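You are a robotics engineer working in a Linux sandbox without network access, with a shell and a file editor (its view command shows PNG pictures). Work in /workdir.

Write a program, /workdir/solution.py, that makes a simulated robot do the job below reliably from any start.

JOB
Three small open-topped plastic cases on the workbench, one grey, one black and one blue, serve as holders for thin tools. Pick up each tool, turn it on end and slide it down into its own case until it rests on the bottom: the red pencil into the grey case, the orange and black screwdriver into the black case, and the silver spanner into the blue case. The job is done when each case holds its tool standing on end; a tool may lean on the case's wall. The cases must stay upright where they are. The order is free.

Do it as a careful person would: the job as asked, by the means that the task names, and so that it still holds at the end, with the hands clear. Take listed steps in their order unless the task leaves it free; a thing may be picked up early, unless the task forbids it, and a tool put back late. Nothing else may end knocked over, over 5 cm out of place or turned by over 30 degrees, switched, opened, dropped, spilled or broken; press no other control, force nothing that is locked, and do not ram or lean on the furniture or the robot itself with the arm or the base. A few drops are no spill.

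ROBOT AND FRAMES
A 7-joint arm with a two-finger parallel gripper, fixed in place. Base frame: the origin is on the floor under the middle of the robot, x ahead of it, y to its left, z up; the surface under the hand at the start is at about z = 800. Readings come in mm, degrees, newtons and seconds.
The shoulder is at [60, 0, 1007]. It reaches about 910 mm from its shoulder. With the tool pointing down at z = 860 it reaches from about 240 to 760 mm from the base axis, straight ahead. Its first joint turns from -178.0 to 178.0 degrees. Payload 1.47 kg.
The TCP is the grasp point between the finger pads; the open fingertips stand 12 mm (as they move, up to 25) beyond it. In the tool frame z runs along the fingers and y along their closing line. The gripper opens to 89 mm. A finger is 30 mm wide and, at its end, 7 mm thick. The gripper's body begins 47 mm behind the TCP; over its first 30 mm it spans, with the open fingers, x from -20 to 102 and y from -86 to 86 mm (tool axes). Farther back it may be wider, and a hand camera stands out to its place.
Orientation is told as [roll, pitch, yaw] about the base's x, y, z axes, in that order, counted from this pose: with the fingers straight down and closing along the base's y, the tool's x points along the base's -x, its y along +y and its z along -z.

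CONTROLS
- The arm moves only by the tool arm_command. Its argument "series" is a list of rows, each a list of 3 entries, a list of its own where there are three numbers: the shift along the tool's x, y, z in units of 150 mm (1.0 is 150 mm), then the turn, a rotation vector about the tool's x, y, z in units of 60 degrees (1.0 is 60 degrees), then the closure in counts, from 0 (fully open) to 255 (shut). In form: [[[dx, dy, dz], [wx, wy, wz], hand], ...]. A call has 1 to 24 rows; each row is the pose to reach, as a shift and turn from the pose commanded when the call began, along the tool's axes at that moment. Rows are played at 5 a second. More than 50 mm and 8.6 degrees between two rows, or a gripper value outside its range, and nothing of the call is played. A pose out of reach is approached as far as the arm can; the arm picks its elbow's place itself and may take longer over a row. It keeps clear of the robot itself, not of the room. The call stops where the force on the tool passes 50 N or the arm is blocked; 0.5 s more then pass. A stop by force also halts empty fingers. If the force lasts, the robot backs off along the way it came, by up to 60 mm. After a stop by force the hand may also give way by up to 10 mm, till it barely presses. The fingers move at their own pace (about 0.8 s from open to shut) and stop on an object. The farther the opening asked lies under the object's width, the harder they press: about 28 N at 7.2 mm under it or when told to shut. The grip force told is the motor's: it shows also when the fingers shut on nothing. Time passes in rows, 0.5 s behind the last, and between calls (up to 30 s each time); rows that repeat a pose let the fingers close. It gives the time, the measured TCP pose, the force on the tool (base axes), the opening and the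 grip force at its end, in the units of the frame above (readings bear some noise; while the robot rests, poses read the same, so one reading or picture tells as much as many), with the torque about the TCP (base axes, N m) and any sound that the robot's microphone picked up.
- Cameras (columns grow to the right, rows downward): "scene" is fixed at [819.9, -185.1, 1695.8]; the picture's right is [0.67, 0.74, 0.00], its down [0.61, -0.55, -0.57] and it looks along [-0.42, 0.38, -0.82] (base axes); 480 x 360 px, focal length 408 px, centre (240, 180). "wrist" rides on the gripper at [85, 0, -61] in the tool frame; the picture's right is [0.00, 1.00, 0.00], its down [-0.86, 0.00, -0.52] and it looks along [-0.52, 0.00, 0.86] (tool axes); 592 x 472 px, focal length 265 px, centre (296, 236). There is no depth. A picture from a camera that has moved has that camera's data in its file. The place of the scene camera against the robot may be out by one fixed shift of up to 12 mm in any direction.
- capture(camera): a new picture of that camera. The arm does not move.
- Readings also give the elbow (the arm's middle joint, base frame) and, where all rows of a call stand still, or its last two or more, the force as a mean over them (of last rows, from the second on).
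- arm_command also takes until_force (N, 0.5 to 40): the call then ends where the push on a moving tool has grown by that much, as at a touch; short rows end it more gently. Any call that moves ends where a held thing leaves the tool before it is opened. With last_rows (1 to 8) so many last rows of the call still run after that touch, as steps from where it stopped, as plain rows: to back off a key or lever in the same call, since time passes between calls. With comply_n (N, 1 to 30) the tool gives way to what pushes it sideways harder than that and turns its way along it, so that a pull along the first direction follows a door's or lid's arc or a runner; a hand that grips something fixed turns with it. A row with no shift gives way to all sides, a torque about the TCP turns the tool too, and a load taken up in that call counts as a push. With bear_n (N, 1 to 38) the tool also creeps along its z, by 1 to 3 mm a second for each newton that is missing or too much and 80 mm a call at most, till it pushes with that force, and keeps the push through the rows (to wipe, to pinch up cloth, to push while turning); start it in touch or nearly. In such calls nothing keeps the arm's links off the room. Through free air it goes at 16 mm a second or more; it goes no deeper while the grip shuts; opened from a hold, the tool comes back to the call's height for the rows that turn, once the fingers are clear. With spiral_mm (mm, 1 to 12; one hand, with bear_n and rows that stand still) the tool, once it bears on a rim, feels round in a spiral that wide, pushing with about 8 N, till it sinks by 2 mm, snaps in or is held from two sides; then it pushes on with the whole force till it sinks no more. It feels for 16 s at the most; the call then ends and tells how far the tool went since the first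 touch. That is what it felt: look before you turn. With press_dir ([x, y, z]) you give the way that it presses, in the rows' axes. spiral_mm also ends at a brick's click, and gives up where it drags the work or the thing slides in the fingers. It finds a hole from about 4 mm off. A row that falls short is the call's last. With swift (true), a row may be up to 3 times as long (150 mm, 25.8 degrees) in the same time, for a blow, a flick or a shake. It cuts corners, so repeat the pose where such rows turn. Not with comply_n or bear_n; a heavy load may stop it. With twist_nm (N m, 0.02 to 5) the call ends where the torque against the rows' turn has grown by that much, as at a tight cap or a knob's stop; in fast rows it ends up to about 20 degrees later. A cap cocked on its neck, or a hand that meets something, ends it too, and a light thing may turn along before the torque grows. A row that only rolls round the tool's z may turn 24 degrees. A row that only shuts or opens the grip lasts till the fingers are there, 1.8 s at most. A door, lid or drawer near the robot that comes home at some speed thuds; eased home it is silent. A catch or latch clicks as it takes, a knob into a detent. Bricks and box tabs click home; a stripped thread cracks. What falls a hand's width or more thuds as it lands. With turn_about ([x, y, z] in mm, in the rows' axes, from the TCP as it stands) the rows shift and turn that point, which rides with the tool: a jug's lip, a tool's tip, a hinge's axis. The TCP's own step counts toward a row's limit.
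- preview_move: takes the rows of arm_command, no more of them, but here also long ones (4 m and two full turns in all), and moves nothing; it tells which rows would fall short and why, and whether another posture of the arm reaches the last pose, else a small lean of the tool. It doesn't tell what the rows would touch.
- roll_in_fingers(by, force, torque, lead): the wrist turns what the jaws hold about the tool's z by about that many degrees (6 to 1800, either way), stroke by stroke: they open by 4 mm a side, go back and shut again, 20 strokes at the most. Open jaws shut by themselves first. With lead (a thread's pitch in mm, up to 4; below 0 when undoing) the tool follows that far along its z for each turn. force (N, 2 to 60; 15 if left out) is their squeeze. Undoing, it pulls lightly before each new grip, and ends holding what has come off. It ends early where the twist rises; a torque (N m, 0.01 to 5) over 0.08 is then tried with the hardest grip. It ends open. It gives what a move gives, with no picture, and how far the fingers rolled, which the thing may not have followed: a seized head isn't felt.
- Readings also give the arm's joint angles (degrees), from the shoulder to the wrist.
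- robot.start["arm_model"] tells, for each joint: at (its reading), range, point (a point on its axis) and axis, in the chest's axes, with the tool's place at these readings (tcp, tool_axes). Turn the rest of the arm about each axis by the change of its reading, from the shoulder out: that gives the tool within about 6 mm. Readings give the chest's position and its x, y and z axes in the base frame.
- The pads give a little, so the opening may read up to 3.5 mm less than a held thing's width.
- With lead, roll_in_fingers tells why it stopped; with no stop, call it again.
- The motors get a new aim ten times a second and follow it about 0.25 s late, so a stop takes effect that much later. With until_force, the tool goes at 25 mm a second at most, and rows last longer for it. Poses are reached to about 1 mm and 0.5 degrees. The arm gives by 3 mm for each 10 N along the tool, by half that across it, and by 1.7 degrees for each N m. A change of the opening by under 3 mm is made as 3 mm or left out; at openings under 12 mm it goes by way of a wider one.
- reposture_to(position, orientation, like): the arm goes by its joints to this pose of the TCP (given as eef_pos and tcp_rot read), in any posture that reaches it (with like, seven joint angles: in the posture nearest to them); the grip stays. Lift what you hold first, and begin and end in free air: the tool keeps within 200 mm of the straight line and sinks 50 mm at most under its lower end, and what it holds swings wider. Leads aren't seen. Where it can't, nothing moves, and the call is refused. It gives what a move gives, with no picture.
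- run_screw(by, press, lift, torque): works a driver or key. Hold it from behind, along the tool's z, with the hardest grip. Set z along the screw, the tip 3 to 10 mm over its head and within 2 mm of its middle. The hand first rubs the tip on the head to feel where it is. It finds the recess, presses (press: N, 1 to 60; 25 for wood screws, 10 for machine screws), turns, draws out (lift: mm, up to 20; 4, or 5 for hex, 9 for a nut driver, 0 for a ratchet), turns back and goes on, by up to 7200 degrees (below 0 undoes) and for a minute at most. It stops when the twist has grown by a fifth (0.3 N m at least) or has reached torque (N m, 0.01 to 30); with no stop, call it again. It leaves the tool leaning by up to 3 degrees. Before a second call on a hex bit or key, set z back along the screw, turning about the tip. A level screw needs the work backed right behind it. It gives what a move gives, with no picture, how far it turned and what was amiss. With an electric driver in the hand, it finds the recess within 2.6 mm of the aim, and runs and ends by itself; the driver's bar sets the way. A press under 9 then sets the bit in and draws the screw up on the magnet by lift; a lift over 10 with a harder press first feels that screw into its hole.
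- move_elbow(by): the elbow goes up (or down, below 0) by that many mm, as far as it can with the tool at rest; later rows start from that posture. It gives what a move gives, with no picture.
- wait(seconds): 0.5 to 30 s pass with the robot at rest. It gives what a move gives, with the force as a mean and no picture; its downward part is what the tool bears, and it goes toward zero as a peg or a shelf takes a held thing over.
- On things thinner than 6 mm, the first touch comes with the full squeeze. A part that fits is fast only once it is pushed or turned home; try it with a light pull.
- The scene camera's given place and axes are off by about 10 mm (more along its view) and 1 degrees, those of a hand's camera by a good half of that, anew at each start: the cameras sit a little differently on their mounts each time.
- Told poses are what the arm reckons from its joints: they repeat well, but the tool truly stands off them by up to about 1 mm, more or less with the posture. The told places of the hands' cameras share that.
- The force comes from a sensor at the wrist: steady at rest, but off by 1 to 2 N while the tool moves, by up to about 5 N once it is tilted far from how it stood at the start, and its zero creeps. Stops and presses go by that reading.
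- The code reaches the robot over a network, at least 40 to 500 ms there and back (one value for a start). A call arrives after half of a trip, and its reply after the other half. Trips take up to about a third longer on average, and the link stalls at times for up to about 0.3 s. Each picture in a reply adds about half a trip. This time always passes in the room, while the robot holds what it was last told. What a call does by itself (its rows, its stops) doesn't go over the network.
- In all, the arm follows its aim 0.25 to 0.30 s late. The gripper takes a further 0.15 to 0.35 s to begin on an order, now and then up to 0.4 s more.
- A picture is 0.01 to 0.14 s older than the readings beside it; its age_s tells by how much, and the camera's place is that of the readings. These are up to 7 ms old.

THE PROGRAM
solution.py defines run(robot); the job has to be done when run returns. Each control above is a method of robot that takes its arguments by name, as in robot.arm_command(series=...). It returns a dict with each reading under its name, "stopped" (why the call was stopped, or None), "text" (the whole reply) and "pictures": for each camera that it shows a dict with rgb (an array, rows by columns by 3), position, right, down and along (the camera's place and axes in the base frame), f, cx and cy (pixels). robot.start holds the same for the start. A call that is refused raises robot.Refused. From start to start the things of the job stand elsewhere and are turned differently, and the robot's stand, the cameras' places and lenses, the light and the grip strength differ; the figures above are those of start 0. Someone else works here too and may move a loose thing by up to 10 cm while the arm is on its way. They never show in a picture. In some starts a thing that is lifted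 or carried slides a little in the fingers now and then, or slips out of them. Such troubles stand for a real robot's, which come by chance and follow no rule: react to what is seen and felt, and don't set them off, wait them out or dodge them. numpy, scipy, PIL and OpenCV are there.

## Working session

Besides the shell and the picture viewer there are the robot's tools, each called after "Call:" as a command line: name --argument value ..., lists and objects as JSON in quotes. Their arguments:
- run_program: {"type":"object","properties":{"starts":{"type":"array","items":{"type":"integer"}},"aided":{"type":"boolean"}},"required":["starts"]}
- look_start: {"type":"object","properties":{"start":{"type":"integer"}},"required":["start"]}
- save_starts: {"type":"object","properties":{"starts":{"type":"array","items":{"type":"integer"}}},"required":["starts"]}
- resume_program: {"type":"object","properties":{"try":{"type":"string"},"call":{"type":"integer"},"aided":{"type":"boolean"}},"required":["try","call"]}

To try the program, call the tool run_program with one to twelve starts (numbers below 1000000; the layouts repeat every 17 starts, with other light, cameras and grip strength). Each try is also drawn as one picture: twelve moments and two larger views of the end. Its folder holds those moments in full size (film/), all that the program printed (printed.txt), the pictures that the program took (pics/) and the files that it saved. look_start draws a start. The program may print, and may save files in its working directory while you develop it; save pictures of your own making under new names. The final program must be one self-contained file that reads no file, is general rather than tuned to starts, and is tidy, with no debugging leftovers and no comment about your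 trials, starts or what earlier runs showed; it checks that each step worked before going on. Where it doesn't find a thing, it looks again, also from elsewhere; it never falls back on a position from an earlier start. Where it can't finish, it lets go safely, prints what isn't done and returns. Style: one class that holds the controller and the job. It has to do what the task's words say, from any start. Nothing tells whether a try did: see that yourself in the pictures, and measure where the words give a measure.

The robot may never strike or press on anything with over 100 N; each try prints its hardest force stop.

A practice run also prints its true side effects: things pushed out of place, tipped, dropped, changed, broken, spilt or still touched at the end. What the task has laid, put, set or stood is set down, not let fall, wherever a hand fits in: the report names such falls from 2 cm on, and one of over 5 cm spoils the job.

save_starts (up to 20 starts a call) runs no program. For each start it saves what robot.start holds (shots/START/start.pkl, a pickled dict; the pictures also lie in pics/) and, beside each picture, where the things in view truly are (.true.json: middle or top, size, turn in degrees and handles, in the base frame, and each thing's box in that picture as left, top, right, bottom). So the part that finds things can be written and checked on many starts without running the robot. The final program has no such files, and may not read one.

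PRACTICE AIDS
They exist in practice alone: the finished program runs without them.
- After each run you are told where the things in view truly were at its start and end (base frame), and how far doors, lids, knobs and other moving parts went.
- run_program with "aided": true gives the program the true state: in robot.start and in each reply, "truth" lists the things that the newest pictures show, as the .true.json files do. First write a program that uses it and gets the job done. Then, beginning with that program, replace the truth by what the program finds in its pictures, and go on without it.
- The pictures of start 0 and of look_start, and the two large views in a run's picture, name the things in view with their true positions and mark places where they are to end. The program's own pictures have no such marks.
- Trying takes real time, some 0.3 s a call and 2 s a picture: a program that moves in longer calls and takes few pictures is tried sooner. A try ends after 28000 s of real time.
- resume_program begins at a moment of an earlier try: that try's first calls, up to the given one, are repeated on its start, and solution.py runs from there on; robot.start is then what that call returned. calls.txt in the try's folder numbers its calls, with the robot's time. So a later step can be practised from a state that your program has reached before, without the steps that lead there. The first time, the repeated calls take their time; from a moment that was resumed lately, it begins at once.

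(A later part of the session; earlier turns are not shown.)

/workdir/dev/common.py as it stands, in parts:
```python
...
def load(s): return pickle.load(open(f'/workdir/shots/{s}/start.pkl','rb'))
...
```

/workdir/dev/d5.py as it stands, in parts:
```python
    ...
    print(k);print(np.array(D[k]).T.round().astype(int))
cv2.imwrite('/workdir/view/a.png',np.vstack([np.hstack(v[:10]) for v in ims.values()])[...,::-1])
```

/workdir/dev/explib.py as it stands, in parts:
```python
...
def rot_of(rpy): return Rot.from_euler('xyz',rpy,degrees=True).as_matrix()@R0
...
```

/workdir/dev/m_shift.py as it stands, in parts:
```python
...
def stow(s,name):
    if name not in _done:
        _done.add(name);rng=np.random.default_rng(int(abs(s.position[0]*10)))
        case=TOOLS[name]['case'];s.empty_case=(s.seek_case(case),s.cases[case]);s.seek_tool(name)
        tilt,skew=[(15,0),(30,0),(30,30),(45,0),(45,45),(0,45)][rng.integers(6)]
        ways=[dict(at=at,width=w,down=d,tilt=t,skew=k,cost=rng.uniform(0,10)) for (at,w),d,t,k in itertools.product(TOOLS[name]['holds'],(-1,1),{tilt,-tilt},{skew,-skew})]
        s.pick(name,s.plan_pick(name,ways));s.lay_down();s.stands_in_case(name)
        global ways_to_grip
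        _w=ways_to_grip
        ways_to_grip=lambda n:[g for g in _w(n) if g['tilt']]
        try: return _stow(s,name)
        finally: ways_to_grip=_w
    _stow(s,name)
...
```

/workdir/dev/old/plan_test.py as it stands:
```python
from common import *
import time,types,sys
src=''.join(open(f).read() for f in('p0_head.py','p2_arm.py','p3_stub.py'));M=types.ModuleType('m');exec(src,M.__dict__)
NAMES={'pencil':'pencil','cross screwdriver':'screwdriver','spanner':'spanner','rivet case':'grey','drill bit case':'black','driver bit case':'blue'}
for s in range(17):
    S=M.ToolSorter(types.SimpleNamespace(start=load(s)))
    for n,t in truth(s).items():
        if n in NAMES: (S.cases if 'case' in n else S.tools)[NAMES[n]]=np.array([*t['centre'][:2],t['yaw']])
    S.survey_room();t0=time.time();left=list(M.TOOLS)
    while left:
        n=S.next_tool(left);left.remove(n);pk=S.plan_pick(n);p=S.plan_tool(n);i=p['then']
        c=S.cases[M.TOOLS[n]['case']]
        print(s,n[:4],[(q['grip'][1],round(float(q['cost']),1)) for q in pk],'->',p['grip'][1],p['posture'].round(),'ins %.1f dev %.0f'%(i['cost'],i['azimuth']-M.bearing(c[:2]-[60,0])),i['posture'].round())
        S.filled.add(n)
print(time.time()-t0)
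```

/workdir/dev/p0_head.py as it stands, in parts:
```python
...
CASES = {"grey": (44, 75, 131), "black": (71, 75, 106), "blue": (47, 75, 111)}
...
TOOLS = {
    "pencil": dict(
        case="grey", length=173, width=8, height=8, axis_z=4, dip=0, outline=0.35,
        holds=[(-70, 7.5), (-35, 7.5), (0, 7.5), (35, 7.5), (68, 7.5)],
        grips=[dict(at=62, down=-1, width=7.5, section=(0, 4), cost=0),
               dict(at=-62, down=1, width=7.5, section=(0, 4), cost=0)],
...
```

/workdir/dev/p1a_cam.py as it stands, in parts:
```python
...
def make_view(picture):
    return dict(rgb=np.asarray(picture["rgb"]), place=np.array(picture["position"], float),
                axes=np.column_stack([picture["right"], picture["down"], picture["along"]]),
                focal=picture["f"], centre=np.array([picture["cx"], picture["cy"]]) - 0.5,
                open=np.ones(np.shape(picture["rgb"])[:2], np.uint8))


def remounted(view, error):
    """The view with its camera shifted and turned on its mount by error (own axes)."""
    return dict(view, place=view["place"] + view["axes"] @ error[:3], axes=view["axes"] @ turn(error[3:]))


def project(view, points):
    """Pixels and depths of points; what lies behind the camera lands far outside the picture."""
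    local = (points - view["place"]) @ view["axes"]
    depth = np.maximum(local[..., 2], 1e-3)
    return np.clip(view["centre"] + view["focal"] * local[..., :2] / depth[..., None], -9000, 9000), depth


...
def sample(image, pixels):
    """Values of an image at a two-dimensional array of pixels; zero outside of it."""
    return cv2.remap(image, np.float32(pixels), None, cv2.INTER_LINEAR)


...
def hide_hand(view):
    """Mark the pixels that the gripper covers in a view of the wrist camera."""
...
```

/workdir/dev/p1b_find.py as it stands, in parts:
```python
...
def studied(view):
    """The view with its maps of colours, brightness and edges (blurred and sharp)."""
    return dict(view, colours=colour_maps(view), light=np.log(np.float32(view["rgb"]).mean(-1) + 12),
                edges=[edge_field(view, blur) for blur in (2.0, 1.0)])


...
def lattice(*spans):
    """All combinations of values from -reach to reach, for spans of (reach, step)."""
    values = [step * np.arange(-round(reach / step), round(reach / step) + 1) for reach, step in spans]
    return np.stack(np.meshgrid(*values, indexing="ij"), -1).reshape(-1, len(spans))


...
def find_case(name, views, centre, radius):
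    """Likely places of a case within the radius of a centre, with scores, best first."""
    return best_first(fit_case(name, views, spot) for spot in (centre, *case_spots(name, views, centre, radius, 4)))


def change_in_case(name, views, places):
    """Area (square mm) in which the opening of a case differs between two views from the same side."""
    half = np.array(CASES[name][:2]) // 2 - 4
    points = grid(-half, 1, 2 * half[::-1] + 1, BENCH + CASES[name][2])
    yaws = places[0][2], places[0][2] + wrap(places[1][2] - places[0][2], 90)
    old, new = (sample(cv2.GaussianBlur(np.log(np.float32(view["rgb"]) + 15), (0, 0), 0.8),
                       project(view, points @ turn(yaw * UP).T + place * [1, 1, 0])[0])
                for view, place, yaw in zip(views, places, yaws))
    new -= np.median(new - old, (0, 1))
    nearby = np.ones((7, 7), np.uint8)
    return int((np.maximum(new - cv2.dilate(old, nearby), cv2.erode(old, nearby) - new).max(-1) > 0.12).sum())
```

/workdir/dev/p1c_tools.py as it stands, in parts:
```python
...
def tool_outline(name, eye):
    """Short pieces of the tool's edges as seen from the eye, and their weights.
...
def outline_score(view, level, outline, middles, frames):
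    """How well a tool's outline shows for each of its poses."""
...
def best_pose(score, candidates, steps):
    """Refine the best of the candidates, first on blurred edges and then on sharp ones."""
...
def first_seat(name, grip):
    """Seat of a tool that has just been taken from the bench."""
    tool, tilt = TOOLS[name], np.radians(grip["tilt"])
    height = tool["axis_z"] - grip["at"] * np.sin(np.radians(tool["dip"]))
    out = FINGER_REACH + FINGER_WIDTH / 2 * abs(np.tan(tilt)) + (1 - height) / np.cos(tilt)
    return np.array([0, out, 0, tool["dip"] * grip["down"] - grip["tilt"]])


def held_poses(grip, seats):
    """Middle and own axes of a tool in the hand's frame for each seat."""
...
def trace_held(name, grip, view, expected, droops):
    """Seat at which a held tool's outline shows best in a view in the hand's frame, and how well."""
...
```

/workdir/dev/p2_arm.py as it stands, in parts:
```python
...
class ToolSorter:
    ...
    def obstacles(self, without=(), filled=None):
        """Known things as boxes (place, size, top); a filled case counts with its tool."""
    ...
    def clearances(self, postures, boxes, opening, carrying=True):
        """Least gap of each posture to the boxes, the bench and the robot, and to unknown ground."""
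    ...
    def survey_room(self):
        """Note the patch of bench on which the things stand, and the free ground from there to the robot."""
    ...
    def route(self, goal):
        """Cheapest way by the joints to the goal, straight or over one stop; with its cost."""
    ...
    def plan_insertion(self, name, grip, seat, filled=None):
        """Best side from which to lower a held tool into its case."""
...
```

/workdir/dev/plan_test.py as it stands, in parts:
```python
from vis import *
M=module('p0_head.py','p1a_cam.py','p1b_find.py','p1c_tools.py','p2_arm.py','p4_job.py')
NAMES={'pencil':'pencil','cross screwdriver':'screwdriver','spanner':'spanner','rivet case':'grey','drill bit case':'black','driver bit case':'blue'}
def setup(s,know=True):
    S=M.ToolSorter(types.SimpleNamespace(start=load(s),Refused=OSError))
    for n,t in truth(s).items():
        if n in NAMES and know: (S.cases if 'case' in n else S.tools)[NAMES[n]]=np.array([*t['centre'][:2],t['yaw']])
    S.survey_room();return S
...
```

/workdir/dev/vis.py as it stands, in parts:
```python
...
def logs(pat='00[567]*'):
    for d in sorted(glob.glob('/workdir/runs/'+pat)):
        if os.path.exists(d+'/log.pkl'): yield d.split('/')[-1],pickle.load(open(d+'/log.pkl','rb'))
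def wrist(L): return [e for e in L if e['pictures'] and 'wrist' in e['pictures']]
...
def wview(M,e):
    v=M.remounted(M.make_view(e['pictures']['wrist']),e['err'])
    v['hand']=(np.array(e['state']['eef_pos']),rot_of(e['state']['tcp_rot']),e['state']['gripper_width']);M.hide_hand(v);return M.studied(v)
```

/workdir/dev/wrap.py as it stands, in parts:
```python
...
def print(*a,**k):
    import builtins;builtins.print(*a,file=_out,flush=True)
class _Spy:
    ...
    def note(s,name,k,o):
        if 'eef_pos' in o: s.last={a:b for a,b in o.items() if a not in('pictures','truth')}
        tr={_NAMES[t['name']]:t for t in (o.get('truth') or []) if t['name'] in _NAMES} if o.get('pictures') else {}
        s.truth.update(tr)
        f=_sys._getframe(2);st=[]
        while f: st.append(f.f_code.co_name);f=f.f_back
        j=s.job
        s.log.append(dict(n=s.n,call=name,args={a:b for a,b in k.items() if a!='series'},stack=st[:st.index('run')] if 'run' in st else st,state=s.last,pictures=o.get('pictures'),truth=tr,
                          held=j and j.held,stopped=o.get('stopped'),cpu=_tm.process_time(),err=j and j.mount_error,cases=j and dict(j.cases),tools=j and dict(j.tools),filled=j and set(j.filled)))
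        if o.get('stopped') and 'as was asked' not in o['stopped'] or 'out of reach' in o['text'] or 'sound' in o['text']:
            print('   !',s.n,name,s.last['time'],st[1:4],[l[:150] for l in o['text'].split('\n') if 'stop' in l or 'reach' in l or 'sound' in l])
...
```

Call:
run_program --starts '[114,115,116,117]' --aided true

```text
start 114: the program ran to its end; ended at 554 s after 278 calls; force stops 0; side effects: none; picture: runs/010_start114/film.png
truly, at the start (base frame, mm): pencil middle [333.0, 506.0, 804.0], turned 70.0 degrees; rivet case middle [664.0, 195.0, 865.0], turned -140.0 degrees; cross screwdriver middle [562.0, 312.0, 815.0], turned -25.0 degrees; drill bit case middle [486.0, 480.0, 853.0], turned -35.0 degrees; spanner middle [532.0, 123.0, 804.0], turned 142.0 degrees; driver bit case middle [626.0, 442.0, 855.0], turned 95.0 degrees
truly, at the end (base frame, mm): pencil middle [691.0, 181.0, 890.0], turned 177.0 degrees; rivet case middle [664.0, 195.0, 865.0], turned -140.0 degrees; cross screwdriver middle [415.0, 249.0, 816.0], turned -65.0 degrees; drill bit case middle [486.0, 480.0, 853.0], turned -35.0 degrees; spanner middle [450.0, 186.0, 804.0], turned 137.0 degrees; driver bit case middle [626.0, 442.0, 855.0], turned 95.0 degrees

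start 115: the program ran to its end; ended at 293 s after 166 calls; force stops 0; side effects: none; picture: runs/010_start115/film.png
truly, at the start (base frame, mm): pencil middle [210.0, 620.0, 804.0], turned -15.0 degrees; rivet case middle [634.0, 338.0, 865.0], turned -27.0 degrees; cross screwdriver middle [411.0, 414.0, 815.0], turned -25.0 degrees; drill bit case middle [421.0, 751.0, 853.0], turned -166.0 degrees; spanner middle [482.0, 272.0, 804.0], turned -121.0 degrees; driver bit case middle [474.0, 539.0, 855.0], turned -29.0 degrees
truly, at the end (base frame, mm): pencil middle [656.0, 356.0, 890.0], turned 25.0 degrees; rivet case middle [634.0, 338.0, 865.0], turned -27.0 degrees; cross screwdriver middle [434.0, 771.0, 906.0], turned 52.0 degrees; drill bit case middle [421.0, 751.0, 853.0], turned -166.0 degrees; spanner middle [382.0, 310.0, 804.0], turned -60.0 degrees; driver bit case middle [474.0, 539.0, 855.0], turned -29.0 degrees; feeder jar middle [846.0, 521.0, 886.0], turned -135.0 degrees

start 116: the program ran to its end; ended at 326 s after 178 calls; force stops 0; side effects: none; picture: runs/010_start116/film.png
truly, at the start (base frame, mm): pencil middle [269.0, 624.0, 804.0], turned 128.0 degrees; rivet case middle [725.0, 417.0, 865.0], turned 156.0 degrees; cross screwdriver middle [276.0, 498.0, 815.0], turned -52.0 degrees; drill bit case middle [418.0, 572.0, 853.0], turned -124.0 degrees; spanner middle [487.0, 349.0, 804.0], turned 165.0 degrees; driver bit case middle [708.0, 541.0, 855.0], turned -128.0 degrees
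truly, at the end (base frame, mm): pencil middle [470.0, 348.0, 804.0], turned 159.0 degrees; rivet case middle [725.0, 417.0, 865.0], turned 156.0 degrees; cross screwdriver middle [414.0, 579.0, 905.0], turned -97.0 degrees; drill bit case middle [418.0, 572.0, 853.0], turned -124.0 degrees; spanner middle [735.0, 535.0, 889.0], turned -170.0 degrees; driver bit case middle [708.0, 541.0, 855.0], turned -128.0 degrees
truly, parts that move: orange bar clamp sliding jaw slides from 576 (shut) to -131 (open) mm: -0.3 at the start, -0.3 to -0.3 on the way, -0.3 at the end

start 117: the program ran to its end; ended at 559 s after 283 calls; force stops 0; side effects: none; picture: runs/010_start117/film.png
truly, at the start (base frame, mm): pencil middle [278.0, 622.0, 804.0], turned 22.0 degrees; rivet case middle [713.0, 354.0, 865.0], turned 96.0 degrees; cross screwdriver middle [390.0, 413.0, 815.0], turned -148.0 degrees; drill bit case middle [409.0, 726.0, 853.0], turned 89.0 degrees; spanner middle [577.0, 357.0, 804.0], turned 123.0 degrees; driver bit case middle [528.0, 629.0, 855.0], turned 178.0 degrees
truly, at the end (base frame, mm): pencil middle [746.0, 346.0, 890.0], turned 131.0 degrees; rivet case middle [716.0, 354.0, 865.0], turned 98.0 degrees; cross screwdriver middle [413.0, 727.0, 905.0], turned -84.0 degrees; drill bit case middle [401.0, 724.0, 853.0], turned 87.0 degrees; spanner middle [541.0, 655.0, 891.0], turned 44.0 degrees; driver bit case middle [528.0, 629.0, 855.0], turned 178.0 degrees; hand brush middle [282.0, 962.0, 839.0], turned -141.0 degrees; glue bottle middle [21.0, 799.0, 887.0], turned -105.0 degrees
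```

```bash
cd /workdir/dev; python summ2.py 010 | awk '/^==/{n=0} {n++; if(n<=30)print}'
```

```text
== 010_start114 time 554.2 calls 278 span:31/1 penc:335/85 feet ['6.5'] grips ['penc-62', 'scre22', 'scre38', 'span-20', 'span40']
    17 seek_tool trace_tool spanner err [ 0.7 -1.8 -179.9] 0.57
    PICK 17 spanner {'at': -20, 'down': 1, 'tilt': 30, 'skew': 0} 0.3
    26 see_seat trace_held spanner -20 seat [ -0.1 29. 2. -29.1] 0.88 err [-0.6 1.2 -0.9] tilt 1 w 13.7
    28 see_seat trace_held spanner -20 seat [ 0.1 28.9 2.1 -29. ] 0.83 err [-0.3 1.7 -1. ] tilt 1 w 13.7
    42 seek_tool trace_tool spanner err [ 0.8 -2.4 -179.8] 0.56
    PICK 42 spanner {'at': 40, 'down': -1, 'tilt': -15, 'skew': 0} 8.3
    52 see_seat trace_held spanner 40 seat [-14.5 23.2 -0.8 17.4] 0.57 err [-13.9 -0.7 2.8] tilt 1 w 18.3
    54 see_seat trace_held spanner 40 seat [-14.2 22.8 -0.8 18.3] 0.61 err [-13.3 -0.2 1.9] tilt 0 w 18.3
   Setback with the spanner: it was not brought to its case.
    ! 57 arm_command 121.4 ['lay_down', 'recover', 'stow_all'] ['stopped in row 8: the held thing left the tool; the commanded pose is now the measured one']
    65 seek_tool trace_tool screwdriver err [-96.1 50.9 174.4] 0.45
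    PICK 65 screwdriver {'at': -52, 'down': -1, 'tilt': 15, 'skew': 0} 0.2
    70 pick trace_tool screwdriver err [48.1 3. -2. ] 0.17
   Setback with the screwdriver: it is no longer where it lay.
    78 seek_tool trace_tool screwdriver err [ -94.5 51.8 -178.2] 0.52
    ! 91 arm_command 187.3 ['rise', 'pick', 'pick'] ['stopped in row 6: the held thing left the tool; the commanded pose is now the measured one']
   Setback with the screwdriver: it slipped out of the fingers.
    99 seek_tool trace_tool screwdriver err [-93. 52.6 175. ] 0.42
    ! 111 arm_command 226.9 ['rise', 'pick', 'pick'] ['stopped in row 5: the held thing left the tool; the commanded pose is now the measured one']
   Setback with the screwdriver: it slipped out of the fingers.
    118 seek_tool trace_tool pencil err [ 1.9 9.3 -179.1] 0.42
    PICK 118 pencil {'at': -70, 'down': -1, 'tilt': 45, 'skew': 45} 1.7
   Setback with the pencil: the fingers missed it.
    134 seek_tool trace_tool pencil err [ 1.9 9.8 -179.6] 0.64
    PICK 171 screwdriver {'at': 22, 'down': 1, 'tilt': 0, 'skew': 0} 0.6
    181 see_seat trace_held screwdriver 22 seat [-19.9 15.1 -1.2 6.6] 0.51 err [-17.7 -1.5 4.6] tilt 3 w 5.9
   Setback with the screwdriver: it was gripped at the wrong place.
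    191 seek_tool trace_tool screwdriver err [-95.8 53.3 177.9] 0.42
    PICK 191 screwdriver {'at': 22, 'down': 1, 'tilt': 0, 'skew': 0} 0.6
== 010_start115 time 292.4 calls 166 scre:2243/81 span:42/1 penc:311/83 feet ['6.6', '4.8'] grips ['penc62', 'penc68', 'scre38', 'span-20', 'span-46']
    10 survey find_case black err [-323. 66.3 27.8] 0.45
    12 <lambda> find_case black err [ 0.8 13.7 -1.8] 0.81
    PICK 17 screwdriver {'at': 22, 'down': -1, 'tilt': 0, 'skew': 45} 0.9
   Setback with the screwdriver: the fingers did not reach the bench.
    67 seek_tool trace_tool spanner err [ 0.8 4.1 179.2] 0.54
    PICK 67 spanner {'at': -20, 'down': -1, 'tilt': -15, 'skew': 0} 0.4
    76 see_seat trace_held spanner -20 seat [-0. 25.5 -1. 14.1] 0.66 err [-2.3 0. 0.6] tilt 1 w 13.2
    78 see_seat trace_held spanner -20 seat [ 0.8 25.3 -1. 13.8] 0.73 err [-1. 0.3 0.4] tilt 1 w 13.2
    90 seek_tool trace_tool spanner err [ -0.7 5.2 179.6] 0.58
    PICK 90 spanner {'at': -46, 'down': 1, 'tilt': -15, 'skew': 0} 6.8
    103 see_seat trace_held spanner -46 seat [-0.8 26. -0.9 15.8] 0.58 err [-2.1 -0.5 0.7] tilt 1 w 13.6
    105 see_seat trace_held spanner -46 seat [-0.6 25.8 -0.6 16.4] 0.63 err [-2.7 -1. 1.1] tilt 1 w 13.6
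   Setback with the spanner: it was not brought to its case.
    115 seek_tool trace_tool pencil err [ 9.4 -2.3 179. ] 0.51
    PICK 115 pencil {'at': 68, 'down': 1, 'tilt': -30, 'skew': 30} 2.9
    118 pick trace_tool pencil err [ 0.2 -0.1 0.7] 0.41
    124 see_seat trace_held pencil 68 seat [20.7 33. 0. 39.5] 0.24 err [ 9. -0.8 -18. ] tilt 23 w 6.8
   Setback with the pencil: it does not sit in the fingers as it should.
    134 seek_tool trace_tool pencil err [ 9.1 2.5 179.9] 0.64
== 010_start116 time 326.1 calls 178 span:420/77 penc:148/18 scre:22/0 scre:1771/93 feet ['1.9', '2.2'] grips ['penc-62', 'penc35', 'scre38', 'scre48', 'span-46']
    18 seek_tool trace_tool spanner err [ 2. -0.2 179.2] 0.58
    PICK 18 spanner {'at': -46, 'down': 1, 'tilt': 45, 'skew': -45} 0.6
   Setback with the spanner: the fingers missed it.
    35 seek_tool trace_tool spanner err [ 1.7 -0.6 -179.1] 0.67
    69 seek_tool find_tool pencil err [-0.6 -0.6 0.4] 0.65
    PICK 69 pencil {'at': 35, 'down': 1, 'tilt': -30, 'skew': 0} 2.7
    75 pick trace_tool pencil err [ 0.8 -0.4 0.9] 0.29
    81 see_seat trace_held pencil 35 seat [-5.5 30.5 1.3 25.6] 0.32 err [-2.7 1.1 5. ] tilt 0 w 7.6
    83 see_seat trace_held pencil 35 seat [-9.6 30.8 1.6 20.9] 0.34 err [-5.1 2.1 8.9] tilt 0 w 7.6
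    97 seek_tool trace_tool pencil err [ -11. 1.1 -179.3] 0.63
    PICK 97 pencil {'at': -62, 'down': 1, 'tilt': -15, 'skew': 0} 12.0
    107 see_seat trace_held pencil -62 seat [ 3.4 23. 1.6 16. ] 0.71 err [ 3.8 1.6 -2.6] tilt 21 w 7.6
    109 see_seat trace_held pencil -62 seat [ 3.1 23.1 1.6 15.4] 0.83 err [ 3.4 1.5 -3.1] tilt 21 w 7.6
   Setback with the pencil: it was not brought to its case.
    PICK 121 screwdriver {'at': 48, 'down': -1, 'tilt': -30, 'skew': 0} 1.1
    131 see_seat trace_held screwdriver 48 seat [-0.6 23.8 1.4 26.7] 0.35 err [2.1 1.5 4.1] tilt 8 w 6.0
    133 see_seat trace_held screwdriver 48 seat [-0.9 23.8 1.5 26.9] 0.35 err [1.4 1.2 4.5] tilt 8 w 6.0
    PICK 147 screwdriver {'at': 38, 'down': -1, 'tilt': -15, 'skew': 0} 6.3
    156 see_seat trace_held screwdriver 38 seat [-1.6 19.1 1.6 12.1] 0.41 err [1. 1.3 4.1] tilt 5 w 6.0
    158 see_seat trace_held screwdriver 38 seat [-1.2 19.3 2.3 11.6] 0.43 err [1.4 1.8 3.6] tilt 6 w 6.0
    164 see_seat trace_held screwdriver 38 seat [-4.1 19.2 0.5 11.3] 0.52 err [-1.7 0.5 3.5] tilt 94 w 6.0
== 010_start117 time 558.2 calls 283 span:528/82 penc:57/86 scre:1999/93 feet ['6.8', '7.6', '84.5', '-7.9', '3.6'] grips ['penc-62', 'penc68', 'scre38', 'scre48', 'span40']
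    18 seek_tool trace_tool pencil err [ 11. 7.2 -179.9] 0.62
    PICK 18 pencil {'at': 68, 'down': 1, 'tilt': -30, 'skew': 0} 6.0
    29 see_seat trace_held pencil 68 seat [-26.5 28.2 2.1 23.8] 0.29 err [-21.2 2.4 15.1] tilt 2 w 7.6
   Setback with the pencil: it was gripped at the wrong place.
    37 seek_tool trace_tool spanner err [ 2.9 -1.6 179.8] 0.54
    PICK 37 spanner {'at': -20, 'down': 1, 'tilt': 45, 'skew': 45} 0.7
   Setback with the spanner: the fingers missed it.
    53 seek_tool trace_tool spanner err [ 3.7 -0.5 179.9] 0.55
    88 seek_tool trace_tool pencil err [ 10.7 6.2 -179.7] 0.57
    PICK 125 screwdriver {'at': 48, 'down': 1, 'tilt': 45, 'skew': 45} 2.6
    136 see_seat trace_held screwdriver 48 seat [-10.8 27.8 1.5 -41.2] 0.07 err [-2. -7.7 -4.4] tilt 66 w 6.5
   Setback with the screwdriver: it does not sit in the fingers as it should.
    146 seek_tool find_tool screwdriver err [6.7 7.6 2.6] 0.84
    148 seek_tool find_tool screwdriver err [7. 6.8 1.8] 0.84
    153 pick trace_tool screwdriver err [8. 2.6 5.2] 0.53
    155 pick trace_tool screwdriver err [8. 2.6 5.2] 0.53
    161 see_seat trace_held screwdriver 38 seat [ 7.9 18. -0.3 8.1] 0.34 err [ 3.2 -4. 12.8] tilt 54 w 5.7
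   Setback with the screwdriver: it was gripped at the wrong place.
    171 seek_tool find_tool screwdriver err [6.1 5.1 3. ] 0.86
    174 pick trace_tool screwdriver err [7. 2.5 4.8] 0.49
    176 pick trace_tool screwdriver err [7. 2.4 4.8] 0.50
    182 see_seat trace_held screwdriver 38 seat [ 7.2 18.2 -0.6 8.1] 0.36 err [ 3.3 -3.9 12.6] tilt 57 w 6.1
   Setback with the screwdriver: it was gripped at the wrong place.
    192 seek_tool find_tool screwdriver err [6.1 6.5 3.4] 0.86
    196 pick trace_tool screwdriver err [7.3 3.4 5.2] 0.53
    198 pick trace_tool screwdriver err [7.4 3.6 5.4] 0.52
    204 see_seat trace_held screwdriver 38 seat [ 8. 19.1 -0.7 7.7] 0.33 err [ 2.3 -4.1 12.6] tilt 61 w 6.1
   Setback with the screwdriver: it was gripped at the wrong place.
    213 seek_tool find_tool screwdriver err [5.5 6.1 3. ] 0.86
```

```bash
cd /workdir/dev; cat >> plan_test.py <<'E'
E
cat > replay.py <<'E'
from plan_test import *
def at(run,n):
    L=pickle.load(open(f'/workdir/runs/{run}/log.pkl','rb'));s=int(run.split('start')[1])%17
    S=setup(s,False);e=L[n];S.state=e['state'];S.cases=dict(e['cases']);S.tools=dict(e['tools']);S.filled=set(e['filled']);S.held=e['held'];S.mount_error=e['err'];S.survey_room();return S,L
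E
python - <<'E'
from replay import *
for run,n in (('010_start114',54),('010_start115',105),('010_start116',109)):
    S,L=at(run,n);print([(e['n'],e['call'],e['stack'][:3]) for e in L[n+1:n+3]])
    p=S.plan_insertion(*S.held);print(S.joints,p['posture'],p['cost'],S.route(p['posture'])[1],'start gap',S.clearances(S.joints,S.obstacles(),S.spread)[0],'goal gap',S.clearances(p['posture'],S.obstacles(),S.spread)[0])
ims=[]
for run in ('010_start114','010_start115','010_start116'):
    L=pickle.load(open(f'/workdir/runs/{run}/log.pkl','rb'));W=wrist(L)
    for i,e in enumerate(W):
        if 'stands_in_case' in e['stack'] and e['stack'][-2:]!=[] and 'insert' not in e['stack'] and e['stack'].count('stow')==1:
            b=[w for w in W[:i] if 'seek_case' in w['stack']][-1]
            print(run,e['n'],np.subtract(e['state']['eef_pos'],b['state']['eef_pos']),np.subtract(e['state']['tcp_rot'],b['state']['tcp_rot']))
            ims.append(np.vstack([x['pictures']['wrist']['rgb'][100:260,216:376] for x in (b,e)]))
cv2.imwrite('/workdir/view/a.png',cv2.resize(np.hstack(ims)[...,::-1],None,fx=1.5,fy=1.5))
E
```

```text
[(55, 'reposture_to', ['hop', 'follow', '<genexpr>']), (56, 'arm_command', ['move', 'lay_down', 'recover'])]
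[ 34.2  -7.2  -3.8 131.4 -18.7  53.4 -93.7] [  45.    13.4  -12.6  102.7  104.7   28.2 -112.4] 0.5848916736846491 1256.2756180489728 start gap [90.2] goal gap [-47.]
[(106, 'reposture_to', ['hop', 'follow', '<genexpr>']), (107, 'arm_command', ['move', 'lay_down', 'recover'])]
[ 48.7  12.2   3.7 105.7 -13.8  72.  -48.3] [ 69.2  26.2   5.7  86.8 -80.7  77.4 110.5] 0.7065680535871696 1231.2305519506929 start gap [37.3] goal gap [-47.]
[(110, 'reposture_to', ['hop', 'follow', '<genexpr>']), (111, 'reposture_to', ['hop', 'follow', '<genexpr>'])]
[29.6 35.8 -0.5 70.5 11.  84.3 43.4] [ 58.7  57.  -27.9  38.7 -50.7  69.9  86.4] 7.010534499070751 1129.312735438658 start gap [43.9] goal gap [-15.]
010_start114 37 [ 2.3 -0.4  0. ] [-0.1  0.2 -0.1]
010_start115 86 [0.6 0.  1. ] [0.1 0.2 0. ]
010_start116 92 [-0.2 -0.2 -0.2] [ 0.  -0.1 -0.1]
010_start116 142 [0.2 0.  0.8] [-0.1 -0.1 -0.1]
```

View /workdir/view/a.png

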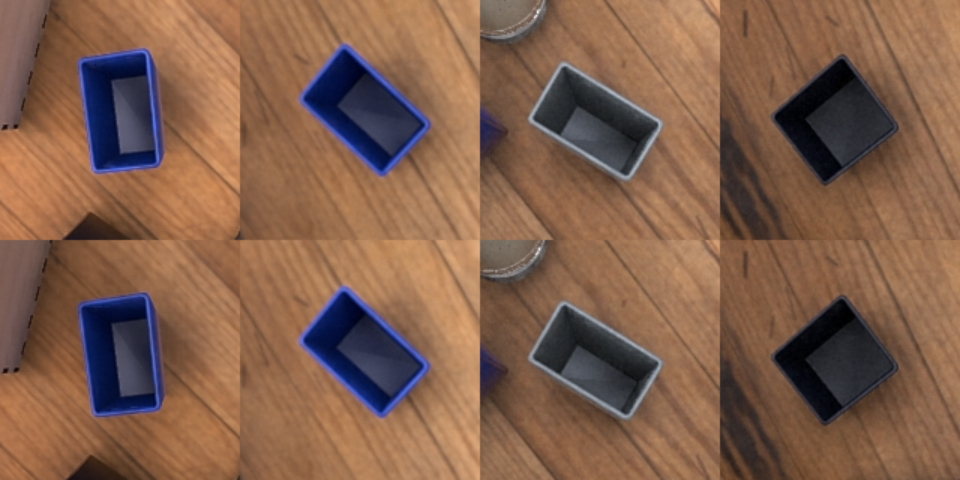

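```bash
cd /workdir/dev; cat > ed.py <<'E'
def sub(f,*pairs):
    s=open(f).read()
    for a,b in pairs:
        assert s.count(a)==1,(f,a,s.count(a))
        s=s.replace(a,b)
    open(f,'w').write(s)
def between(f,a,b,new):
    s=open(f).read();i=s.index(a);j=s.index(b,i) if b else len(s)
    open(f,'w').write(s[:i]+new+s[j:])
E
python - <<'E'
from ed import *
sub('p1b_find.py',("half = np.array(CASES[name][:2]) // 2 - 4","half = np.array(CASES[name][:2]) // 2 + 2"),
('''    nearby = np.ones((7, 7), np.uint8)
    return int((np.maximum(new - cv2.dilate(old, nearby), cv2.erode(old, nearby) - new).max(-1) > 0.12).sum())''',
'''    nearby = np.ones((9, 9), np.uint8)
    change = np.maximum(new - cv2.dilate(old, nearby), cv2.erode(old, nearby) - new).max(-1)
    return int((change[5:-5, 5:-5] > 0.12).sum())'''))
E
cat > d9.py <<'E'
from plan_test import *
out=[];ims=[]
for run,L in logs(sys.argv[1]):
    W=wrist(L)
    for i,e in enumerate(W):
        if e['stack'][1]=='stands_in_case':
            b=[w for w in W[:i] if 'seek_case' in w['stack'] and not w['held'] and np.abs(np.subtract(w['state']['eef_pos'],e['state']['eef_pos'])).max()<15][-1]
            vs=[wview(M,x) for x in (b,e)]
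            c=min(e['cases'],key=lambda c:np.linalg.norm(M.project(vs[1],np.array([*e['cases'][c][:2],910]))[0]-[296,180]))
            n=[n for n in M.TOOLS if M.TOOLS[n]['case']==c][0]
            pl=[M.find_case(c,[v],e['cases'][c][:2],60)[0] for v in vs]
            filled=n in e['truth'] and e['truth'][n]['centre'][2]>870
            out.append((c,bool(filled),M.change_in_case(c,vs,[p[0] for p in pl]),run[4:],(pl[1][0]-pl[0][0]).round(1).tolist(),round(pl[1][1],2)))
for o in sorted(out): print(*o)
E
python d9.py '010*'; grep -v 'seek_tool trace\|listcomp' ../runs/010_start117/dev.txt | sed -n '/ 213 /,$p' | sed 's/  */ /g' | cut -c1-140; python - <<'E'
from vis import *
L=pickle.load(open('/workdir/runs/010_start117/log.pkl','rb'))
ims=[L[i]['pictures']['wrist']['rgb'][100:400,150:450] for i in (128,136,148,155,161,213) if L[i]['pictures']]
cv2.imwrite('/workdir/view/a.png',np.hstack(ims)[...,::-1]);print(L[148]['truth']['screwdriver'])
E
```

```text
 213 seek_tool find_tool screwdriver err [5.5 6.1 3. ] 0.86
 216 pick trace_tool screwdriver err [7.7 3.4 4.9] 0.52
 218 pick trace_tool screwdriver err [7.5 3. 5. ] 0.53
 224 see_seat trace_held screwdriver 38 seat [ 2.8 14.9 -0.4 -5.3] 0.34 err [-2.2 -3.3 0.9] tilt 62 w 6.1
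 226 see_seat trace_held screwdriver 38 seat [-10.8 10. 2. 13.6] 0.36 err [-14.7 -1. 11.3] tilt 62 w 6.1
 231 see_seat trace_held screwdriver 38 seat [-8.1 10.2 2.3 13.9] 0.35 err [-11.1 -0.6 11.2] tilt 85 w 6.1
 232 case_has_moved find_case black err [-1.9 8.5 2.7] 0.76
 233 insert foot_height 84.5
 236 see_seat trace_held screwdriver 38 seat [-8.3 10.4 2.5 13.9] 0.38 err [-10.6 -1. 11.2] tilt 85 w 6.1
 239 seek_case find_case black err [ 2. 0.4 -1.3] 0.69
 244 see_seat trace_held screwdriver 38 seat [-8.6 10.4 2.4 13.8] 0.38 err [-11.7 -0.4 11.4] tilt 84 w 6.1
 245 case_has_moved find_case black err [-1.8 8.8 2.2] 0.75
 248 insert foot_height -7.9
 251 see_seat trace_held screwdriver 38 seat [-8.4 10.4 2.7 13.8] 0.36 err [-11.1 -0.5 11.8] tilt 85 w 6.1
 255 seek_case find_case black err [ 1.5 0.6 -1.1] 0.74
 261 see_seat trace_held screwdriver 38 seat [ 3.8 16.3 0.8 -6. ] 0.35 err [-0.6 -1.8 2.8] tilt 84 w 6.1
 262 case_has_moved find_case black err [-2.3 5.9 1.8] 0.73
 270 see_seat trace_held screwdriver 38 seat [ 3.4 16. 0. -5.3] 0.45 err [-0.8 -2.8 3.1] tilt 95 w 6.1
 271 case_has_moved find_case black err [-0.9 6.7 3.5] 0.74
 274 insert foot_height 3.6
 283 stands_in_case find_case black err [-0.1 0.7 -0.8] 0.78
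 283 stands_in_case change_in_case screwdriver 1999 tilt 93 z [803.0, 1008.0]
The pencil stands in the grey case.
The screwdriver stands in the black case.
The spanner stands in the blue case.
time 558.2 calls 283 cpu 71.30980326
{'name': 'cross screwdriver', 'centre': [362.0, 432.0, 815.0], 'size': [204.0, 34.0, 31.0], 'yaw': -111.0, 'tilt': 65, 'foot_top_z': [789.0, 841.0], 'handles': [[382.0, 485.0, 817.0]]}Traceback (most recent call last):
  File "/workdir/dev/d9.py", line 6, in <module>
    if e['stack'][1]=='stands_in_case':
       ~~~~~~~~~~^^^
IndexError: list index out of range
```

View /workdir/view/a.png

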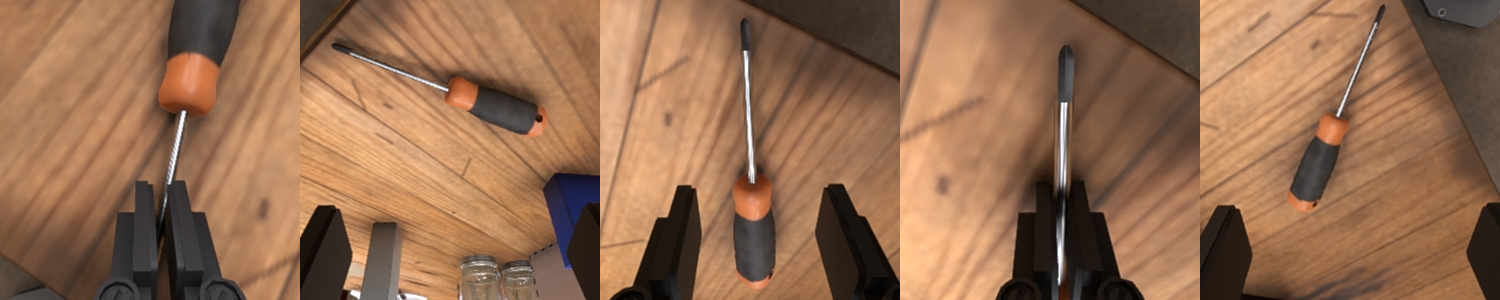

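```bash
cd /workdir/dev; sed -i "s/if e\['stack'\]\[1\]=='stands_in_case'/if e['stack'][1:2]==['stands_in_case']/" d9.py; python d9.py '010*'; cat > e1.py <<'E'
from plan_test import *
def hview(e):
    v=M.remounted(M.make_view(e['pictures']['wrist']),e['err']);p=np.array(e['state']['eef_pos']);R=rot_of(e['state']['tcp_rot'])
    v=dict(v,place=(v['place']-p)@R,axes=R.T@v['axes']);v['hand']=(np.zeros(3),np.eye(3),e['state']['gripper_width']);return v,p,R
def held(e):
    h=e['held'];h=(h['name'],h['grip'],h['seat']) if isinstance(h,dict) else h
    return h[0],dict(dict(tilt=0),**h[1]),h[2]
def draw(v,name,grip,seat,img,col,k=2):
    m,f=(a[0] for a in M.held_poses(grip,seat[None]));pieces,_=M.tool_outline(name,(v['place']-m)@f)
    for a,b in M.project(v,m+pieces@f.T)[0]: cv2.line(img,tuple(np.int32((a+.5)*k)),tuple(np.int32((b+.5)*k)),col,1)
if __name__=='__main__':
    ims=[]
    for run,n in (('010_start117',161),('010_start117',226),('010_start117',231),('010_start117',270),('009_start107',29),('009_start107',69)):
        L=pickle.load(open(f'/workdir/runs/{run}/log.pkl','rb'));e=L[n];v,p,R=hview(e);nm,g,seat=held(L[n+1]) if L[n+1]['held'] else held(e)
        img=cv2.resize(np.uint8(255*(v['rgb']/255)**.6),None,fx=2,fy=2,interpolation=cv2.INTER_CUBIC);draw(v,nm,g,seat,img,(0,255,0))
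        M.hide_hand(v);cs,_=cv2.findContours(cv2.resize(v['open'],None,fx=2,fy=2),cv2.RETR_LIST,cv2.CHAIN_APPROX_NONE);cv2.drawContours(img,cs,-1,(0,128,255),1)
        t=e['truth']['screwdriver'];c=R.T@(t['centre']-p);h=R.T@(t['handles'][0]-p);print(run,n,seat,'true centre',c,'handle',h,'droop',np.degrees(np.arctan2((h-c)[2],-(h-c)[0])).round(1))
        ims.append(img[220:,480:720])
    cv2.imwrite('/workdir/view/a.png',np.hstack(ims)[...,::-1])
E
python e1.py
```

```text
black False 0 start116 [0.0, -0.0, 0.2] 0.72
black True 1656 start117 [-9.2, -2.2, -3.0] 0.78
black True 1706 start116 [-0.0, 0.3, -0.5] 0.82
black True 1914 start115 [2.8, 3.1, 0.8] 0.73
blue False 1 start115 [0.5, -0.0, -0.1] 0.92
blue False 2 start114 [-1.2, 0.5, 178.2] 0.85
blue True 305 start116 [0.7, 1.3, -1.6] 0.84
blue True 431 start117 [0.7, -0.0, 0.6] 0.82
grey False 6 start116 [2.0, 3.6, -0.1] 0.79
grey True 41 start117 [2.6, -0.3, 1.4] 0.72
grey True 286 start115 [0.0, -0.1, -0.1] 0.65
grey True 310 start114 [-0.3, -0.1, -0.4] 0.63
010_start117 161 [ 7.9 18.  -0.3  8.1] true centre [-33.    3.7   9.4] handle [-89.2  -0.2   8.5] droop -0.9
010_start117 226 [-10.8  10.    2.   13.6] true centre [-32.8   3.   10.2] handle [-89.8  -0.1   9.2] droop -1.0
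010_start117 231 [-8.1 10.2  2.3 13.9] true centre [-33.6   2.9  10.2] handle [-90.8  -0.4   7.9] droop -2.3
010_start117 270 [ 3.4 16.   0.  -5.3] true centre [-33.7   2.8   9.7] handle [-89.8  -0.1   7.9] droop -1.8
009_start107 29 [ 2.5 13.7  0.4 -1.3] true centre [-38.5  -0.9  11.1] handle [-95.2  -0.1  11.1] droop 0.0
009_start107 69 [-14.8  18.7   0.3  16.2] true centre [-50.5   1.   28.7] handle [-103.2    0.6   48.6] droop 20.7
```

View /workdir/view/a.png

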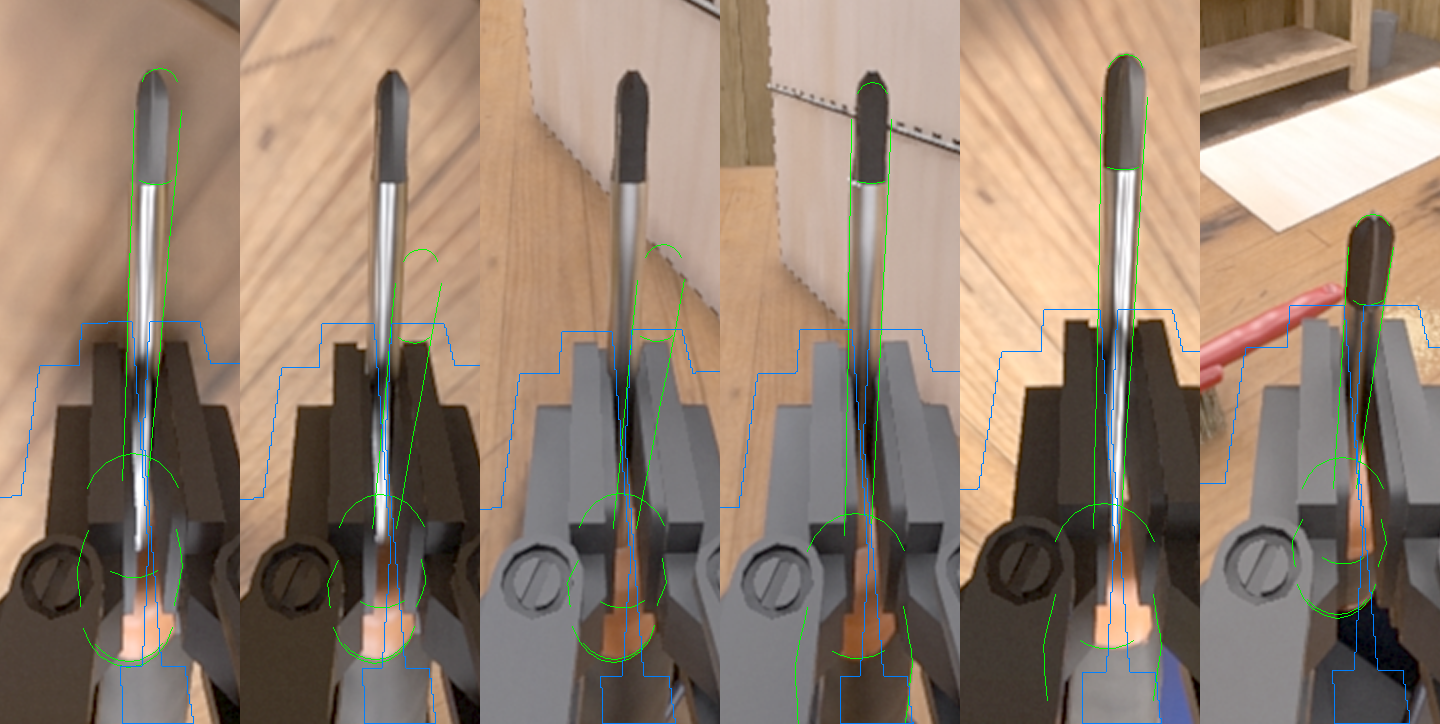

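```bash
cd /workdir/dev; cat > e2.py <<'E'
from e1 import *
B=[]
for run,L in list(logs('00[89]*'))+list(logs('01*')):
    for i,e in enumerate(L):
        if e['pictures'] and 'see_seat' in e['stack'] and e['held']:
            nm,g,seat=held(e)
            if nm not in e['truth'] or e['state']['gripper_width']<3: continue
            v,p,R=hview(e);t=e['truth'][nm];c=R.T@(t['centre']-p);h=R.T@(t['handles'][0]-p) if t.get('handles') else None
            first=e['state']['eef_pos'][2]<850
            B.append(dict(run=run[4:],n=e['n'],name=nm,grip=g,prev=seat,view=v,c=c,h=h,first=first,R=R,t=t))
pickle.dump(B,open('held_B.pkl','wb'));print(len(B))
for nm in M.TOOLS:
    print(nm,[(b['c'].round(),b['h'] if b['h'] is None else b['h'].round(),b['t']['size']) for b in B if b['name']==nm][:2])
E
python e2.py
cat > e3.py <<'E'
from plan_test import *
import collections
B=pickle.load(open('held_B.pkl','rb'))
def bench(names,fn,show=6):
    D=collections.defaultdict(list)
    for b in B:
        if b['name'] not in names or abs(b['grip']['tilt'])>15 or 'section' not in b['grip'] or b['grip']['at']==-52: continue
        g=b['grip'];exp=M.first_seat(b['name'],g)
        seat,sc=fn(b['name'],g,dict(b['view']),exp,np.subtract((-8,8) if b['first'] else (-15,45),g['tilt']))
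        m,f=(a[0] for a in M.held_poses(g,seat[None]))
        e=m-b['c'] if b['name']!='screwdriver' else m-57*f[:,0]-b['h']
        D[b['name'],g['at']].append((np.linalg.norm(e),sc,b['run'],b['n'],e.round(),seat.round()))
    for k,v in sorted(D.items()):
        e=np.array([x[0] for x in v]);sc=np.sort([x[1] for x in v]);print(k,len(v),'err med %.1f p90 %.1f'%(np.median(e),np.percentile(e,90)),'bias',np.median([x[4] for x in v],0),'low scores',sc[:3].round(2).tolist(),'med %.2f'%np.median(sc))
        for x in sorted(v,key=lambda x:-x[0])[:4]:
            if x[0]>show: print('     %.1f %.2f'%x[:2],*x[2:])
if __name__=='__main__':
    def fn(n,g,v,e,d): return M.trace_held(n,g,M.studied(v),e,d)
    bench(M.TOOLS,fn)
E
time python e3.py
```

```text
196
pencil [(array([-60.,  -0.,  22.]), None, [172.0, 8.0, 8.0]), (array([-60.,   0.,  22.]), None, [172.0, 8.0, 8.0])]
screwdriver [(array([-53.,   0.,   9.]), array([3., 1., 9.]), [204.0, 34.0, 31.0]), (array([-53.,  -1.,   9.]), array([ 3.,  0., 10.]), [204.0, 34.0, 31.0])]
spanner [(array([-40.,  -2.,  21.]), array([-39.,  -1.,  21.]), [174.0, 30.0, 9.0]), (array([-40.,  -2.,  21.]), array([-40.,  -1.,  21.]), [174.0, 30.0, 9.0])]
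('pencil', -62) 23 err med 3.3 p90 4.9 bias [ 2.  1. -2.] low scores [0.55, 0.64, 0.66] med 0.73
     6.9 0.85 start111 48 [ 7. -1.  0.] [ 2. 22.  1. -0.]
('pencil', 62) 30 err med 2.1 p90 2.8 bias [ 0.5  0.  -1. ] low scores [0.58, 0.66, 0.68] med 0.81
('screwdriver', 38) 65 err med 2.1 p90 4.1 bias [0. 0. 0.] low scores [0.32, 0.33, 0.34] med 0.47
     29.1 0.36 start117 226 [-13.   2.  26.] [-11.  10.   2.  14.]
     22.3 0.33 start117 204 [ 2. -1. 22.] [ 8. 19. -1.  8.]
     21.9 0.34 start117 161 [ 3. -0. 22.] [ 8. 18. -0.  8.]
     21.6 0.36 start117 182 [ 3. -1. 21.] [ 7. 18. -1.  8.]
('spanner', -46) 18 err med 2.5 p90 3.1 bias [-2.  0.  0.] low scores [0.52, 0.53, 0.54] med 0.59
('spanner', 40) 38 err med 2.7 p90 4.5 bias [ 0.  0. -1.] low scores [0.45, 0.5, 0.5] med 0.65
     15.8 0.58 start109 98 [ 11.  -0. -12.] [11. 20. -1. 24.]
     14.2 0.57 start114 52 [-14.  -1.   3.] [-15.  23.  -1.  17.]
real	1m49.339s
user	1m39.863s
sys	0m11.979s
```

```bash
cd /workdir/dev; cat > e4.py <<'E'
from e3 import *
MARKS=dict(screwdriver=[('orange',1,[(-5,0,11),(-11,0,12.5),(-16,0,12),(-21,0,12)]),('orange',-1,[(-28,0,12.5),(-36,0,14),(-48,0,16),(-62,0,16),(8,0,3),(16,0,3)]),('neutral',1,[(89,0,3),(92,0,3),(95,0,2.5),(98,0,2)])],
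 pencil=[('red',1,[(a,0,3.5) for a in (-58,-45,-30,-15,0,15,30,45,58,70)])],
 spanner=[('neutral',1,[(a,0,2) for a in (-60,-40,-20,0,20,40,55,63)]+[(-86,0,3),(-68,0,3),(-77,9,3),(-77,-9,3),(75,11,1),(75,-11,1),(82,9,1),(82,-9,1)])])
def make(maskw,cw,outw):
    def fn(name,grip,view,expected,droops):
        view=M.studied(view);M.hide_hand(view)
        w=np.float32(maskw+(1-maskw)*view['open'])[...,None];view['edges']=[e*w for e in view['edges']]
        middle, frame = (a[0] for a in M.held_poses(grip, expected[None]))
        outline = M.tool_outline(name, (view["place"] - middle) @ frame)
        def score(seats, level):
            change = np.abs(seats - expected)
            change[:, 1] = np.maximum(change[:, 1] - 0.3 * change[:, 3], 0)
            mids,frames=M.held_poses(grip, seats)
            s=M.outline_score(view, level, outline, mids,frames) - change @ [0.002, outw, 0.005, 0.002]
            for c,sign,pts in MARKS[name]:
                s=s+cw*sign*M.sample(view['colours'][c],M.project(view,mids[:,None]+np.array(pts,float)@frames.transpose(0,2,1))[0]).mean(1)
            return s
        seats = M.lattice((26, 2), (9, 3), (1, 1), (np.ptp(droops) / 2, 1.2)) + [*expected[:2], 0, np.mean(droops)]
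        return M.best_pose(score, seats, (0.8, 1, 0.5, 0.7))
    return fn
if __name__=='__main__':
  for a in eval(sys.argv[2]):
    print('---',a);bench(sys.argv[1].split(','),make(*a))
E
(python e4.py screwdriver "[(1,.25,.015),(.4,.25,.015),(.4,0,.025),(.4,.4,.008)]" > /tmp/a.txt &  python e4.py spanner "[(.4,0,.025),(.4,.25,.015),(1,.25,.015)]" > /tmp/b.txt; wait); cat /tmp/a.txt /tmp/b.txt
```

```text
--- (1, 0.25, 0.015)
('screwdriver', 38) 65 err med 2.3 p90 20.7 bias [1. 0. 0.] low scores [0.46, 0.49, 0.58] med 0.78
     28.3 0.77 start104 49 [-4. -1. 28.] [-7. 17. -1. 13.]
     25.8 0.64 start107 69 [ 23.   2. -10.] [11. 12.  2. 18.]
     23.9 0.66 start105 61 [ 8.  2. 22.] [ 6. 18.  2. 10.]
     23.2 0.74 start113 113 [ 4.  1. 23.] [ 5. 19.  0.  9.]
--- (0.4, 0.25, 0.015)
('screwdriver', 38) 65 err med 2.7 p90 21.1 bias [1. 0. 0.] low scores [0.41, 0.41, 0.53] med 0.72
     30.1 0.73 start104 49 [-7. -1. 29.] [-9. 19. -1. 12.]
     29.5 0.65 start111 113 [-5.  1. 29.] [-8. 19.  0. 13.]
     29.1 0.62 start105 63 [-7.  1. 28.] [-10.  18.   2.  12.]
     24.0 0.62 start105 61 [ 8.  2. 23.] [ 5. 18.  2. 10.]
--- (0.4, 0, 0.025)
('screwdriver', 38) 65 err med 2.2 p90 3.7 bias [ 1.  0. -1.] low scores [0.24, 0.25, 0.28] med 0.37
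     21.7 0.28 start117 182 [ 2. -1. 22.] [ 7. 19. -1.  8.]
     21.6 0.25 start117 161 [ 3. -0. 21.] [ 8. 18. -0.  8.]
     21.5 0.24 start107 69 [19. -0. -9.] [ 7. 13.  0. 18.]
     9.5 0.50 start111 119 [ 6. -1.  7.] [ 3. 16.  2.  2.]
--- (0.4, 0.4, 0.008)
('screwdriver', 38) 65 err med 4.8 p90 25.6 bias [1. 1. 1.] low scores [0.52, 0.57, 0.77] med 0.95
     31.3 0.97 start104 47 [-9. -0. 30.] [-11.  21.  -0.  11.]
     30.6 0.90 start105 61 [-8. -1. 29.] [-11.  20.  -1.  11.]
     30.1 1.01 start104 49 [-7. -1. 29.] [-9. 19. -1. 12.]
     29.6 0.94 start111 113 [-5.  1. 29.] [-8. 19.  0. 13.]
--- (0.4, 0, 0.025)
('spanner', -46) 18 err med 2.3 p90 3.1 bias [-2.  0.  0.] low scores [0.47, 0.48, 0.51] med 0.56
('spanner', 40) 38 err med 2.4 p90 4.5 bias [ 0.  0. -1.] low scores [0.43, 0.47, 0.5] med 0.63
     15.2 0.54 start109 98 [ 10.  -0. -11.] [11. 20. -1. 24.]
     8.6 0.47 start109 102 [ 6. -1. -6.] [ 7. 24. -2. 25.]
--- (0.4, 0.25, 0.015)
('spanner', -46) 18 err med 2.3 p90 2.8 bias [-1.5  0.   0. ] low scores [0.55, 0.58, 0.61] med 0.68
('spanner', 40) 38 err med 2.7 p90 4.5 bias [ 0.  0. -1.] low scores [0.55, 0.59, 0.61] med 0.78
     15.5 0.68 start114 52 [-15.   0.   4.] [-16.  24.  -0.  17.]
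     15.1 0.62 start109 98 [ 10.  -0. -11.] [11. 20. -1. 24.]
--- (1, 0.25, 0.015)
('spanner', -46) 18 err med 2.1 p90 3.1 bias [-2.  0.  0.] low scores [0.6, 0.63, 0.64] med 0.72
('spanner', 40) 38 err med 3.1 p90 4.4 bias [ 0.  0. -1.] low scores [0.57, 0.62, 0.63] med 0.80
     13.2 0.67 start114 52 [-13.  -1.   2.] [-14.  23.  -1.  18.]
     8.3 0.67 start109 98 [-8. -1. -0.] [-10.  22.  -2.  24.]
```

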